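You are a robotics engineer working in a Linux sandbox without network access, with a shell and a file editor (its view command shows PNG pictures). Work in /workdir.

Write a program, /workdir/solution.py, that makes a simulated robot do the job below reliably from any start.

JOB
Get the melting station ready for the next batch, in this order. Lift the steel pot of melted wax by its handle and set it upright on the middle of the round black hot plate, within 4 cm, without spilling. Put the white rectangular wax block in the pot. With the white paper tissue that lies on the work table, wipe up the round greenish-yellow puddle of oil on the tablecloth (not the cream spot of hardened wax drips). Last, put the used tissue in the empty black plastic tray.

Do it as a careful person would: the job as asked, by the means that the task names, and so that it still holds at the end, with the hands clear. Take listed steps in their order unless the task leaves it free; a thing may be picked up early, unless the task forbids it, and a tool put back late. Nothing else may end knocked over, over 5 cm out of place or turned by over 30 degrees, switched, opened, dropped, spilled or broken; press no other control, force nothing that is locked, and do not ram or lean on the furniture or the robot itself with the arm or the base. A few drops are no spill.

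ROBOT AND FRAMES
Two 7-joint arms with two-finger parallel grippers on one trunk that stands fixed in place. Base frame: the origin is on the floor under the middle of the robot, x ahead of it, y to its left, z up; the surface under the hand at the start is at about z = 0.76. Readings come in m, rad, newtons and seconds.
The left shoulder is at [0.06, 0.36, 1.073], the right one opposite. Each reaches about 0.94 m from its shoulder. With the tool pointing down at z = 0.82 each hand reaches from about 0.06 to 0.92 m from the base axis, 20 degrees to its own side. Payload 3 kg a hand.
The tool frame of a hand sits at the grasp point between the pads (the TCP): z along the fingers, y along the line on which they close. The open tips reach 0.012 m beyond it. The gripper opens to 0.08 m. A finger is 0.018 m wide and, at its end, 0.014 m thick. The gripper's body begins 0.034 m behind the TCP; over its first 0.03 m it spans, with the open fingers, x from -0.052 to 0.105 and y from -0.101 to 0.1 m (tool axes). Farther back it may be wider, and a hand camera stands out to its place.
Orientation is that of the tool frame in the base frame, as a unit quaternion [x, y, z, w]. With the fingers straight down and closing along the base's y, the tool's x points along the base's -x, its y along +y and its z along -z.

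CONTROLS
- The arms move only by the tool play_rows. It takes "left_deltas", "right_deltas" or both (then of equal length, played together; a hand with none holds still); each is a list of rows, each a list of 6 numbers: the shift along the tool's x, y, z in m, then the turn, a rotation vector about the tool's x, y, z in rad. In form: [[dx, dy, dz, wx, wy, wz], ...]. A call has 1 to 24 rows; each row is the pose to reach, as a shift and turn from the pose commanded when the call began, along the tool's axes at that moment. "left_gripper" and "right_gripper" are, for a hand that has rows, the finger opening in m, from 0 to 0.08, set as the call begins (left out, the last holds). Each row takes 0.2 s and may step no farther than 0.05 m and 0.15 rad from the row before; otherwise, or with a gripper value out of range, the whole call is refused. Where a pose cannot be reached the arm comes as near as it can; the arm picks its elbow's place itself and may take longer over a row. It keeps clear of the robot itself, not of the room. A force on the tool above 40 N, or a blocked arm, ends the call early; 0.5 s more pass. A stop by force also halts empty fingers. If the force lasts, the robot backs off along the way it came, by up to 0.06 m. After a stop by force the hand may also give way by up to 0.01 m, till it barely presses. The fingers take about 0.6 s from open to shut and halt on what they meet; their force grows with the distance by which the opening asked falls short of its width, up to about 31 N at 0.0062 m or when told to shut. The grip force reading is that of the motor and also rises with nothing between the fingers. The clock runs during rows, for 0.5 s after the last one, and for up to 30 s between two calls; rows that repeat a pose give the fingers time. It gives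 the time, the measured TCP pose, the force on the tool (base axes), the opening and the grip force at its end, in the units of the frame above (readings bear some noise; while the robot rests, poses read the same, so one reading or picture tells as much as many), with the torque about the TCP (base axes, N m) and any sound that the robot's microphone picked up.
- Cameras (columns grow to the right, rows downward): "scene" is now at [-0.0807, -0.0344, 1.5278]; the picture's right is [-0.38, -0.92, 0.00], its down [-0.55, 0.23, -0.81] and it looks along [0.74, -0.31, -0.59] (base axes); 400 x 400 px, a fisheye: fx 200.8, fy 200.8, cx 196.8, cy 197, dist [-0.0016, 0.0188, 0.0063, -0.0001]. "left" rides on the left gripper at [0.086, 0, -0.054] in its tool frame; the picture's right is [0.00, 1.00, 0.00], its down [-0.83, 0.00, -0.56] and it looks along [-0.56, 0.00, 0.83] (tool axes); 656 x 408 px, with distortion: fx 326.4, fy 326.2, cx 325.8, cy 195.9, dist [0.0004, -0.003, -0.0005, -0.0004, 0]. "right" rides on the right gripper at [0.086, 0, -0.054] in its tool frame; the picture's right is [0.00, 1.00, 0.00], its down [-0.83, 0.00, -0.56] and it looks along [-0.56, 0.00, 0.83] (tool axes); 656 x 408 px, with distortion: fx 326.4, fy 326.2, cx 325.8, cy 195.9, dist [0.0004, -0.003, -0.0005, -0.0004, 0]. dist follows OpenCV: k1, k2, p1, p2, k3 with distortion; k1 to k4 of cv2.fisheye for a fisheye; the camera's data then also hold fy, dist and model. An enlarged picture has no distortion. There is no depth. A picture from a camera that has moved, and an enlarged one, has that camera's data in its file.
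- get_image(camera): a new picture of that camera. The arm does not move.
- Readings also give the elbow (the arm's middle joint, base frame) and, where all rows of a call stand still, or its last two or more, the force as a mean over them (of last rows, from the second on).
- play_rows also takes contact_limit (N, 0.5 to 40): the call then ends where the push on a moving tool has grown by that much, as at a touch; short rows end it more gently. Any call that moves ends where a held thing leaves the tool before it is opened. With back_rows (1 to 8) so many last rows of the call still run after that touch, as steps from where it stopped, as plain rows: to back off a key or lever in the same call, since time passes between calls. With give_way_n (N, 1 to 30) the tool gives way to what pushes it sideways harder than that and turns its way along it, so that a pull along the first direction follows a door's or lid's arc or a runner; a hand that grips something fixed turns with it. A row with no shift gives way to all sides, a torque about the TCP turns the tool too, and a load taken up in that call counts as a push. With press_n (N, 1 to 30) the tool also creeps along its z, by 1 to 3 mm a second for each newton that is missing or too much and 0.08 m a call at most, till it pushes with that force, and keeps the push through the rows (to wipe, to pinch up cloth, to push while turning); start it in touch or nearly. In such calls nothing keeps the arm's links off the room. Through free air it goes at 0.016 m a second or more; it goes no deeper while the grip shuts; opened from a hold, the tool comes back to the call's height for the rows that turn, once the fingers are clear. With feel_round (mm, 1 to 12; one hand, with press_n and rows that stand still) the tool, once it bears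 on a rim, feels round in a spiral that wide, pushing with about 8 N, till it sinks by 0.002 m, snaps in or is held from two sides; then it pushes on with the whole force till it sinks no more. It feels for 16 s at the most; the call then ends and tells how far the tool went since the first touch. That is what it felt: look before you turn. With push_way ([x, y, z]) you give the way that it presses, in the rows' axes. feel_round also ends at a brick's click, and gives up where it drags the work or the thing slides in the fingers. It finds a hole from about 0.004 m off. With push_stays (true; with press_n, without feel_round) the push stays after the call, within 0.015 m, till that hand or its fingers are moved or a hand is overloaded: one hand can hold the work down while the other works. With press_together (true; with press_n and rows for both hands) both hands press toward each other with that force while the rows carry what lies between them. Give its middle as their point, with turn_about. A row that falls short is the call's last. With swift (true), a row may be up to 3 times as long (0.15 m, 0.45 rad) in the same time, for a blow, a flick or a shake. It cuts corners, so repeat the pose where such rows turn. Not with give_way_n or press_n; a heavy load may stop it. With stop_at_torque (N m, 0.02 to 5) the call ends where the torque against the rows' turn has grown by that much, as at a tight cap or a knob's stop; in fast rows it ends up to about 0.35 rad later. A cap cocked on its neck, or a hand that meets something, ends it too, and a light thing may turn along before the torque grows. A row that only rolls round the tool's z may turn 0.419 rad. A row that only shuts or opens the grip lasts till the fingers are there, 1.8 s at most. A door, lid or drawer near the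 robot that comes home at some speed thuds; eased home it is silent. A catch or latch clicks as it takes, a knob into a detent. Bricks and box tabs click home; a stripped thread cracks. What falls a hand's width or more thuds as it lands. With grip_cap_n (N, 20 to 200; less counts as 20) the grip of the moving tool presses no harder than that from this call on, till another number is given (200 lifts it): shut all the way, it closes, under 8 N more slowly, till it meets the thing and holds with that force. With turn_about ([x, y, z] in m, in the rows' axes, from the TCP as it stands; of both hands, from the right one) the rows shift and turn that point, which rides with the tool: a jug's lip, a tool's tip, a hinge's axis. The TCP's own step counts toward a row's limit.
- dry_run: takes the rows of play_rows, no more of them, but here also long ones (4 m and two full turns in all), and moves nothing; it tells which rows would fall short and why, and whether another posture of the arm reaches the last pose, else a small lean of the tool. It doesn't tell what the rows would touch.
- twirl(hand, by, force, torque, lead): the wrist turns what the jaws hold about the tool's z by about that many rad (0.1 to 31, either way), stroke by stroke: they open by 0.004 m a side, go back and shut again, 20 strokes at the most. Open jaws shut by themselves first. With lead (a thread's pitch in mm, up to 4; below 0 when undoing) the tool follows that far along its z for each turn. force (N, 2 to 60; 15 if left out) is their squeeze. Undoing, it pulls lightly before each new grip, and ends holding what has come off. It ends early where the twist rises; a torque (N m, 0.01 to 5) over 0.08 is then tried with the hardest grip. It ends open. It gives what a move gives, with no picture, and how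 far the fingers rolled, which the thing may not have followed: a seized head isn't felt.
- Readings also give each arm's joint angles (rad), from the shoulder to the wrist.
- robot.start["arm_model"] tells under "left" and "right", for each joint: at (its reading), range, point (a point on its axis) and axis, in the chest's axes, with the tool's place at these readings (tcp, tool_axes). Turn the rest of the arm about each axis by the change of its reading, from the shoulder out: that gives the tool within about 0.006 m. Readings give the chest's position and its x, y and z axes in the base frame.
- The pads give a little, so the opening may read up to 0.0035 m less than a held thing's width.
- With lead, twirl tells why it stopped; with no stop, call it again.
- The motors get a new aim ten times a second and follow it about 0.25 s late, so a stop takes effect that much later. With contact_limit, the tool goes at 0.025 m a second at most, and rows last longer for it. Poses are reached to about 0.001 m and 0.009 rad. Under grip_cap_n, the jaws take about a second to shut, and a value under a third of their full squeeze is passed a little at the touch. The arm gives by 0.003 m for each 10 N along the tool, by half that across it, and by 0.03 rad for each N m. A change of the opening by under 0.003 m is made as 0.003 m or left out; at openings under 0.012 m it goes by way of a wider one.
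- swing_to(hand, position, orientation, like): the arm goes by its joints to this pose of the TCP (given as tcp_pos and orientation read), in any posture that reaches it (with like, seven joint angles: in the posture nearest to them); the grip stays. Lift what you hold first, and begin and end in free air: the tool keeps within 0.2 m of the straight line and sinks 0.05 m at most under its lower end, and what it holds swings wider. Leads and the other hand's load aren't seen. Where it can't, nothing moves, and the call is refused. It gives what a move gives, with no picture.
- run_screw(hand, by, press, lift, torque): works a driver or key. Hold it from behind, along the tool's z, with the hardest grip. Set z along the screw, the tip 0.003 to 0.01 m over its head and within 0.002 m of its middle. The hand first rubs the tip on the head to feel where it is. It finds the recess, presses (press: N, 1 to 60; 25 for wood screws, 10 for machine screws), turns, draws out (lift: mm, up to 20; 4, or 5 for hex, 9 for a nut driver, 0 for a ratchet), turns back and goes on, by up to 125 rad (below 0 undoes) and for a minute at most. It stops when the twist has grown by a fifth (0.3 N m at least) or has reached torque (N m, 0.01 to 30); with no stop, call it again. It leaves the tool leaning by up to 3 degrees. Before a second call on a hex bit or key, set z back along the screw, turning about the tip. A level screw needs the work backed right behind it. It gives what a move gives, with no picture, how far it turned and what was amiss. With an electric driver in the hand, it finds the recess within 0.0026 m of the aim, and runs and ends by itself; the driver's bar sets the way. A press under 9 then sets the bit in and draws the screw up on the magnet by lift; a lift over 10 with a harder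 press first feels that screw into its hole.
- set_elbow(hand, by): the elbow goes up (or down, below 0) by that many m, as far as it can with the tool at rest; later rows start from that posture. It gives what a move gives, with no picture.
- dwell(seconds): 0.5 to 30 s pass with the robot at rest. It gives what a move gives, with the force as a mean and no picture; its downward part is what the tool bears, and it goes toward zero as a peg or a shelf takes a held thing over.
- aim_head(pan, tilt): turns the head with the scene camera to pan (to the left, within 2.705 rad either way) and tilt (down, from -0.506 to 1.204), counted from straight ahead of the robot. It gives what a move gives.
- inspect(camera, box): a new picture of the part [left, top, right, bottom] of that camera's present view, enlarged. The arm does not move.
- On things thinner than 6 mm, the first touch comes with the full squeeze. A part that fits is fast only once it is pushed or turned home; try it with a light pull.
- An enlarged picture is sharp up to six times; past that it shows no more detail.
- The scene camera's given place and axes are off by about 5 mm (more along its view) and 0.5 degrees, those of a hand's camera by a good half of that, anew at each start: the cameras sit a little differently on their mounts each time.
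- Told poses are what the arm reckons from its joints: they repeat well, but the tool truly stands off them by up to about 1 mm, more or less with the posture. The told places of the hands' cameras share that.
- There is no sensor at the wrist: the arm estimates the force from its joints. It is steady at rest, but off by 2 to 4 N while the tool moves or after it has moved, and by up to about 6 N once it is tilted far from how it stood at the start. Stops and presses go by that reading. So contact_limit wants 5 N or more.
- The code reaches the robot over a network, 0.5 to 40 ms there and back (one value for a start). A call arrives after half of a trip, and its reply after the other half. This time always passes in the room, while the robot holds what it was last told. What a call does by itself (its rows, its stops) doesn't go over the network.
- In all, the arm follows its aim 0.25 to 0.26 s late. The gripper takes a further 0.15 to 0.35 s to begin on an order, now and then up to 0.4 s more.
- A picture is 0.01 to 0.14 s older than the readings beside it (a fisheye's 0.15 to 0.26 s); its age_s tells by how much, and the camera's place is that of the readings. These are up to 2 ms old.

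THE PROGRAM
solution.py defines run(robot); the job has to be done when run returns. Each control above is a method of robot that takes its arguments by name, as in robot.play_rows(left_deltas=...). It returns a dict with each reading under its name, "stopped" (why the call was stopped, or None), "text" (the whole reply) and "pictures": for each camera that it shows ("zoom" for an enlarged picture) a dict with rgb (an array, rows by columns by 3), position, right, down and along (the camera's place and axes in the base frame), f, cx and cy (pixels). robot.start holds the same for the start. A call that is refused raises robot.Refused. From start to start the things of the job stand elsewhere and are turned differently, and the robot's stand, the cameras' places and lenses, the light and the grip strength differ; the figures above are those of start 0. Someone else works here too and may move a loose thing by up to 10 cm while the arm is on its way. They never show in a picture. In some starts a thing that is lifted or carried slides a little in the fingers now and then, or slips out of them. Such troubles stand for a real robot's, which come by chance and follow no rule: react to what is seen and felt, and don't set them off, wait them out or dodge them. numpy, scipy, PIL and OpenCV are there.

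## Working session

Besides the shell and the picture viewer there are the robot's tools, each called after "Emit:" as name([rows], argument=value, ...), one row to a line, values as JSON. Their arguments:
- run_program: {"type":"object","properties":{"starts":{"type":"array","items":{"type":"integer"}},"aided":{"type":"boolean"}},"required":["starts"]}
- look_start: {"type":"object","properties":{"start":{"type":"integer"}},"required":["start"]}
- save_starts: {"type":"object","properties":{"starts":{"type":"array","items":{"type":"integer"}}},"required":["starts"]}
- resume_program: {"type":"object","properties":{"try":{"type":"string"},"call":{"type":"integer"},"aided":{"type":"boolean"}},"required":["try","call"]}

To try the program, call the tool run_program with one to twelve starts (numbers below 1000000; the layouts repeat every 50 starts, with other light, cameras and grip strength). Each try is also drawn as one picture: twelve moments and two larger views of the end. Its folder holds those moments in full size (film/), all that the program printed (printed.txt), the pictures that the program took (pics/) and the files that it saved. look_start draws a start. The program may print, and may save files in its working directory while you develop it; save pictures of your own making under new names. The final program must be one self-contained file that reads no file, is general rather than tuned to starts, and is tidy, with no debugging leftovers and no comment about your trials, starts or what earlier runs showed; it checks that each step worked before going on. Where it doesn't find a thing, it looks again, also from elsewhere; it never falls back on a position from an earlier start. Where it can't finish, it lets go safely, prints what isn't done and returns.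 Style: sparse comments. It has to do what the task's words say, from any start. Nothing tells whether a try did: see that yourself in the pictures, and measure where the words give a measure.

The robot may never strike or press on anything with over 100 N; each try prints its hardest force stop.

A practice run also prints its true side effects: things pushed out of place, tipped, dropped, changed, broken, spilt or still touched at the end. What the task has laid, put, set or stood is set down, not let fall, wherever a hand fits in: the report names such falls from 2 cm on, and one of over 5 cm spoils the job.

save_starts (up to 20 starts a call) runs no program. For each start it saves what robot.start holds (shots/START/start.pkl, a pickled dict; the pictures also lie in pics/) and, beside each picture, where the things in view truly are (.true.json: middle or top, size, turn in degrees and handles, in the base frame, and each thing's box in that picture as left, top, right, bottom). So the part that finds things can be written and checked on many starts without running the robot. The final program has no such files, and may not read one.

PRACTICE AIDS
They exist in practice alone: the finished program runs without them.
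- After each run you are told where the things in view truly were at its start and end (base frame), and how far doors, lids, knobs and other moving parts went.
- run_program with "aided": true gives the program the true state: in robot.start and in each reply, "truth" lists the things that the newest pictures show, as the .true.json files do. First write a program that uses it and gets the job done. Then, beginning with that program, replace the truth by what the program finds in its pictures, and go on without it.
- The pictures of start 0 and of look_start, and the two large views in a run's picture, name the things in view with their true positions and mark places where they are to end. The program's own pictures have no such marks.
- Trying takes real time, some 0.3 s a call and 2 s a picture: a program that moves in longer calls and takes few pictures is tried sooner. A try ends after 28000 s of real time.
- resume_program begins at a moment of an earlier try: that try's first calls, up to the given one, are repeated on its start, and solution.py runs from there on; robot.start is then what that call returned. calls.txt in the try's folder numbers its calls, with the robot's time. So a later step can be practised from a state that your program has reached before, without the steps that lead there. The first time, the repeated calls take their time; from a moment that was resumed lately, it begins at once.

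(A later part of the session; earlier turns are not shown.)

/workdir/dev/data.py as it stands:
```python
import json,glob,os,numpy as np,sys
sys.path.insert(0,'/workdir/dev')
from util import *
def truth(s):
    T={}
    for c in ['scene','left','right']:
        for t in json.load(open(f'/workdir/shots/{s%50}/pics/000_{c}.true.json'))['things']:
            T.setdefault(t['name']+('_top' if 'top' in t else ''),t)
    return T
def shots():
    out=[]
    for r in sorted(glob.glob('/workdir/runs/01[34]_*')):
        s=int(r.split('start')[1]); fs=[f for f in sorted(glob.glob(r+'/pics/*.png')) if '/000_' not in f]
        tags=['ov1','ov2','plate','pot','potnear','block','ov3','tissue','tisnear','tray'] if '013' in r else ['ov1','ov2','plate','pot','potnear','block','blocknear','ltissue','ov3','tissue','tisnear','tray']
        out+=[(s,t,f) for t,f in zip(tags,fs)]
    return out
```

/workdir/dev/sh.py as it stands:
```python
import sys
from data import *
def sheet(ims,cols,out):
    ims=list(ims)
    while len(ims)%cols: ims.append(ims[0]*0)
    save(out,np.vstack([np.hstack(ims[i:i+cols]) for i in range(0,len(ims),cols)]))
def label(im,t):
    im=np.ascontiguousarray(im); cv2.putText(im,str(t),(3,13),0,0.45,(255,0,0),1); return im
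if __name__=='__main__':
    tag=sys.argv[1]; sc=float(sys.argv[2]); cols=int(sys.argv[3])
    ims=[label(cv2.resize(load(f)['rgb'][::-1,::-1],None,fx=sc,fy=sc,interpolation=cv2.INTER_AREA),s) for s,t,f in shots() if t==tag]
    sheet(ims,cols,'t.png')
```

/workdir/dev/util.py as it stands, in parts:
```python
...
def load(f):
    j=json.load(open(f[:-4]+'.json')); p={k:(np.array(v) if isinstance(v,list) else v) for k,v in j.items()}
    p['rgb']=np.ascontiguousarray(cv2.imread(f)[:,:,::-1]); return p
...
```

```bash
cd /workdir; cut -c1-260 runs/017_start50/log.txt | grep -v "^left_\|^right_"
```

```text
right 2.2 (0.42 -0.55 1.12) elbow (-0.03 -0.39 1.39) (-0.06 -0.5 -0.38 2.41 -0.19 1.21 -0.32)
left 7.7 (0.63 0.11 1.12) elbow (0.14 0.32 1.39) (0.24 0.02 0.23 2.04 -0.56 0.72 -2.06)
left 8.7 (0.64 0.1 1.13) elbow (0.14 0.32 1.39) (0.22 0. 0.22 2.1 -0.49 0.54 -2.34)
left 10.6 (0.41 -0.05 1.13) elbow (0.04 0.33 1.4) (0.44 -0.25 0.5 2.3 -0.52 0.77 -1.86)
left 12.2 (0.56 -0.2 1.13) elbow (0.22 0.22 1.32) (0.53 0.48 0.52 1.44 -0.84 1.06 -1.82)
left 13.7 (0.34 -0.22 1.13) elbow (0.13 0.24 1.37) (0.66 0.2 0.64 1.8 -0.78 1.13 -1.52)
left 16.3 (0.48 0.2 1.14) elbow (-0.01 0.4 1.39) (0.46 -0.51 -0.06 2.49 -0.2 0.86 -2.64)
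left 18.2 (0.78 0.2 1.13) elbow (0.22 0.31 1.35) (0.35 0.3 -0.13 1.74 -0.18 0.54 -2.78)
left 20.4 (0.45 0.33 1.12) elbow (-0.02 0.4 1.39) (0.27 -0.53 -0.17 2.46 -0.09 1.2 -2.99)
  UP 21.2 (0.45 0.33 1.12) elbow (-0.02 0.4 1.39) (0.27 -0.53 -0.17 2.46 -0.09 1.21 -2.99) None head pan, tilt: [0.038, 0.623]
right 26.6 (0.5 -0.23 1.13) elbow (0. -0.43 1.39) (0.63 -0.52 -0.26 2.57 -0.68 0.73 -2.09)
right 27.5 (0.51 -0.2 1.13) elbow (0.01 -0.43 1.39) (0.7 -0.5 -0.32 2.58 -0.69 0.58 -2.27)
right 29.1 (0.51 -0.4 1.13) elbow (-0.03 -0.49 1.36) (0.64 -0.7 -0.68 2.56 -0.61 0.76 -2.8)
right 31. (0.64 -0.42 1.13) elbow (0.08 -0.44 1.39) (0.92 -0.3 -1.02 2.31 -0.42 0.43 -2.96)
right 33.3 (0.5 -0.25 1.15) elbow (0.03 -0.46 1.38) (0.9 -0.52 -0.55 2.35 -0.39 1.09 -2.6)
right 35.5 (0.64 0. 1.13) elbow (0.16 -0.27 1.37) (1. 0.17 -0.42 1.9 -0.44 0.63 -2.24)
right 37.2 (0.38 0. 1.13) elbow (0.06 -0.41 1.39) (1.2 -0.4 -0.21 2.45 -0.77 0.89 -1.7)
right 41.1 (0.42 -0.55 1.12) elbow (-0.05 -0.59 1.27) (0.85 -1.04 -0.97 2.35 -0.8 1.56 -2.92)
  UP 43.1 (0.42 -0.549 1.12) elbow (-0.02 -0.38 1.39) (-0.1 -0.5 -0.34 2.41 -0.17 1.21 -3.48) None head pan, tilt: [0.038, 0.623]
left 45. (0.64 0.1 1.13) elbow (0.14 0.32 1.39) (0.34 0. 0.11 2.1 -0.48 0.54 -2.34)
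  UP 45.9 (0.639 0.1 1.127) elbow (0.14 0.32 1.39) (0.34 0. 0.11 2.1 -0.48 0.54 -2.34) None head pan, tilt: [0.038, 0.623]
left 47.9 (0.41 -0.05 1.13) elbow (0.04 0.33 1.4) (0.54 -0.24 0.41 2.29 -0.56 0.78 -1.84)
  UP 48.7 (0.409 -0.05 1.127) elbow (0.04 0.33 1.4) (0.54 -0.24 0.41 2.29 -0.56 0.78 -1.84) None head pan, tilt: [0.038, 0.623]
left 50.3 (0.56 -0.2 1.13) elbow (0.21 0.21 1.32) (0.6 0.46 0.42 1.45 -0.79 1.03 -1.85)
  UP 51.1 (0.559 -0.2 1.127) elbow (0.21 0.21 1.32) (0.6 0.46 0.42 1.45 -0.79 1.03 -1.84) None head pan, tilt: [0.038, 0.623]
left 52.7 (0.34 -0.22 1.13) elbow (0.12 0.24 1.37) (0.75 0.19 0.55 1.8 -0.76 1.12 -1.53)
  UP 53.5 (0.339 -0.22 1.127) elbow (0.12 0.24 1.37) (0.75 0.19 0.55 1.8 -0.76 1.12 -1.54) None head pan, tilt: [0.038, 0.623]
left 56.1 (0.48 0.2 1.14) elbow (-0.01 0.41 1.39) (0.52 -0.51 -0.11 2.49 -0.24 0.87 -2.6)
  UP 56.9 (0.48 0.2 1.141) elbow (-0.01 0.41 1.39) (0.52 -0.51 -0.11 2.49 -0.24 0.87 -2.59) None head pan, tilt: [0.038, 0.623]
left 58.9 (0.78 0.2 1.13) elbow (0.22 0.31 1.35) (0.41 0.3 -0.2 1.74 -0.13 0.53 -2.81)
  UP 59.7 (0.779 0.2 1.127) elbow (0.22 0.31 1.35) (0.41 0.3 -0.2 1.74 -0.14 0.53 -2.81) None head pan, tilt: [0.038, 0.623]
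left 62. (0.45 0.33 1.12) elbow (-0.02 0.41 1.39) (0.33 -0.53 -0.22 2.46 -0.12 1.21 -2.96)
  UP 62.8 (0.45 0.33 1.12) elbow (-0.02 0.41 1.39) (0.33 -0.53 -0.22 2.46 -0.12 1.21 -2.96) None head pan, tilt: [0.038, 0.623]
right 65.2 (0.51 -0.2 1.13) elbow (-0.03 -0.34 1.39) (0.04 -0.51 0.33 2.62 -0.11 0.46 -2.68)
  UP 66. (0.51 -0.199 1.127) elbow (-0.03 -0.34 1.39) (0.04 -0.51 0.32 2.62 -0.1 0.46 -2.69) None head pan, tilt: [0.038, 0.623]
right 67.7 (0.51 -0.4 1.14) elbow (-0.04 -0.38 1.38) (0.04 -0.55 -0.13 2.59 -0.05 0.65 -3.2)
  UP 68.5 (0.513 -0.399 1.135) elbow (-0.03 -0.37 1.38) (0.04 -0.55 -0.13 2.59 -0.05 0.65 -3.2) None head pan, tilt: [0.038, 0.623]
right 70.5 (0.64 -0.42 1.13) elbow (0.09 -0.38 1.4) (0.13 -0.17 -0.24 2.33 0.06 0.39 -3.3)
  UP 71.3 (0.639 -0.42 1.127) elbow (0.09 -0.38 1.4) (0.13 -0.17 -0.24 2.33 0.06 0.39 -3.3) None head pan, tilt: [0.038, 0.623]
right 73.6 (0.5 -0.25 1.15) elbow (-0. -0.36 1.39) (0.18 -0.44 0.08 2.37 -0.02 1.02 -2.88)
  UP 74.5 (0.501 -0.25 1.15) elbow (-0. -0.36 1.39) (0.18 -0.44 0.08 2.37 -0.02 1.02 -2.88) None head pan, tilt: [0.038, 0.623]
right 76.4 (0.64 0. 1.13) elbow (0.18 -0.3 1.37) (0.27 0.17 0.35 1.87 -0.63 0.69 -2.13)
  UP 77.3 (0.64 0. 1.127) elbow (0.18 -0.3 1.37) (0.27 0.17 0.35 1.88 -0.63 0.69 -2.13) None head pan, tilt: [0.038, 0.623]
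right 79.2 (0.38 -0. 1.13) elbow (-0.02 -0.36 1.39) (0.47 -0.45 0.45 2.48 -0.42 0.73 -1.96)
  UP 80.3 (0.38 0. 1.127) elbow (0. -0.38 1.39) (0.67 -0.41 0.27 2.47 -0.53 0.77 -1.87) None head pan, tilt: [0.038, 0.623]
right 83.4 (0.42 -0.55 1.12) elbow (-0.06 -0.5 1.35) (0.51 -0.73 -0.82 2.39 -0.52 1.33 -3.18)
  UP 84.8 (0.421 -0.549 1.12) elbow (-0.03 -0.4 1.38) (0.07 -0.53 -0.48 2.41 -0.25 1.22 -3.41) None head pan, tilt: [0.038, 0.623]
right 88.4 (0.82 -0.45 1.12) elbow (0.37 -0.4 1.18) (-0.04 1. -0.31 0.4 0.27 1.76 -3.3)
STOP/SHORT right (0.8154 -0.4478 1.12) (1. -0.4 1.12) None time_s: 88.4
]
right hand out of reach, approached as far as the arm can: row 10 (row 10: the arm is stretched; short by 0.02 m and 0.0 rad)
right joints allow a turn about the tool's z of: [5.411, -0.349]
chest position: [0.0, 0.0001, 1.0729]
chest axes: [[1.0, 0.0, 0.0], [0.0, 1.0, 0.0], [0.0, 0.0, 1.0]]
head pan, tilt: [0.038, 0.623]
(0.8153 -0.4479 1.1199)
(0.7852 -0.4471 1.1197)
{stopped=None text=right hand would fall short: row 1 (row 1: the arm is stretched; short by 0.269 m and 0.0 rad; no clear posture reaches the last pose from here) right hand would fall short=row 1 (row 1: the arm is stretched; short by 0.269 m and 0.0 rad; no
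((-2.8623 2.8623) (-1.7279 1.7279) (-2.8623 2.8623) (0.1047 3.0369) (-2.8623 2.8623) (-0.576 3.1241) (-3.6477 2.0769))
```

```bash
cd /workdir/dev; ls ../runs/016_start71/pics/*.png | tail -34 | xargs -n1 basename | tr '\n' ' '; python - <<'E'
from sh import *
import glob
fs=sorted(glob.glob('/workdir/runs/016_start71/pics/*.png'))
R=[f for f in fs if 'right' in f]
L=[f for f in fs if 'left' in f]
pick=[L[11],L[14],L[-1],R[-15],R[-14],R[-12],R[-11],R[-3],R[-1]]
sheet([label(cv2.resize(load(f)['rgb'][::-1,::-1],None,fx=0.7,fy=0.7,interpolation=cv2.INTER_AREA),f[-13:-4]) for f in pick],3,'t.png')
E
```

```text
183_right.png 185_right.png 186_left.png 189_right.png 192_right.png 193_right.png 196_right.png 198_right.png 201_right.png 203_right.png 205_right.png 208_right.png 215_right.png 229_right.png 242_right.png 245_right.png 247_right.png 250_right.png 252_right.png 254_right.png 256_right.png 258_right.png 260_right.png 263_right.png 266_left.png 268_left.png 270_left.png 273_left.png 275_left.png 277_left.png 279_right.png 282_right.png 284_right.png 288_right.png 
```

View /workdir/dev/t.png

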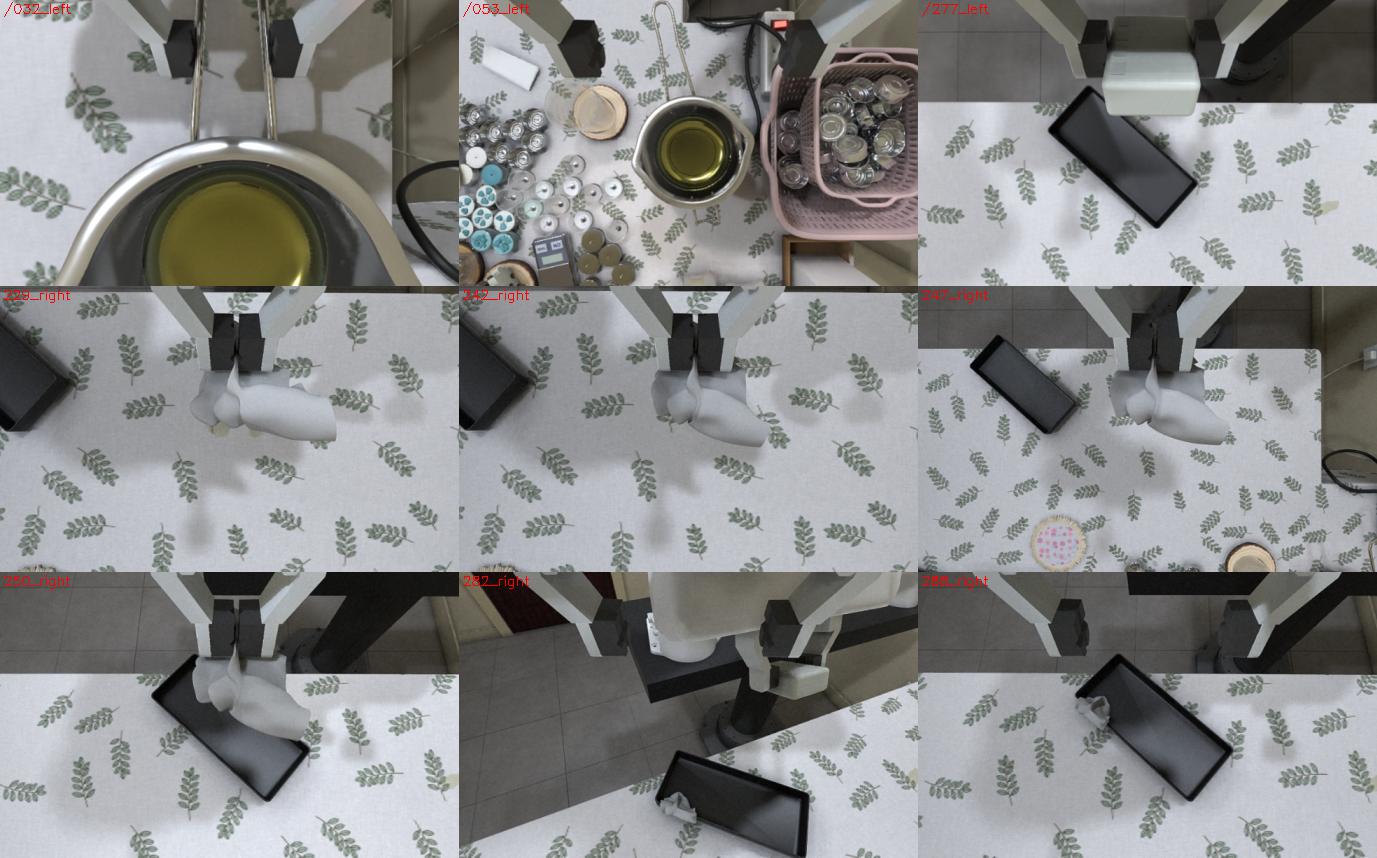

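```bash
cd /workdir/dev; python - <<'E'
from sh import *
import glob
fs=sorted(glob.glob('/workdir/runs/016_start50/pics/*left.png'))
ims=[label(load(f)['rgb'][200:,200:456][::-1,::-1].copy(),f[-12:-4]) for f in fs if 55<int(f.split('/')[-1][:3])<112]
print(len(ims)); sheet(ims[:15],5,'t.png')
E
sed -n '48,95p' ../runs/016_start50/calls.txt | tr '\n' ';'
```

```text
16
48 78.9 s play_rows;49 79.0 s get_image;50 80.9 s play_rows;51 81.0 s get_image;52 84.0 s play_rows;53 84.1 s get_image;54 85.7 s play_rows;55 85.8 s get_image;56 87.4 s play_rows;57 87.4 s get_image;58 90.1 s play_rows;59 90.1 s get_image;60 92.2 s play_rows;61 92.2 s get_image;62 94.6 s play_rows;63 98.5 s play_rows;64 98.6 s get_image;65 100.2 s play_rows;66 100.3 s get_image;67 101.5 s play_rows;68 101.6 s get_image;69 103.2 s play_rows;70 103.3 s get_image;71 105.3 s play_rows;72 105.3 s get_image;73 107.7 s play_rows;74 107.7 s get_image;75 109.3 s play_rows;76 114.0 s play_rows;77 116.2 s play_rows;78 116.3 s get_image;79 118.1 s play_rows;80 118.2 s get_image;81 120.3 s play_rows;82 120.4 s get_image;83 123.6 s play_rows;84 123.7 s get_image;85 126.2 s play_rows;86 126.2 s get_image;87 128.6 s play_rows;88 128.7 s get_image;89 131.4 s play_rows;90 131.4 s get_image;91 134.2 s play_rows;92 134.3 s get_image;93 135.6 s play_rows;94 135.7 s get_image;95 139.1 s play_rows;
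```

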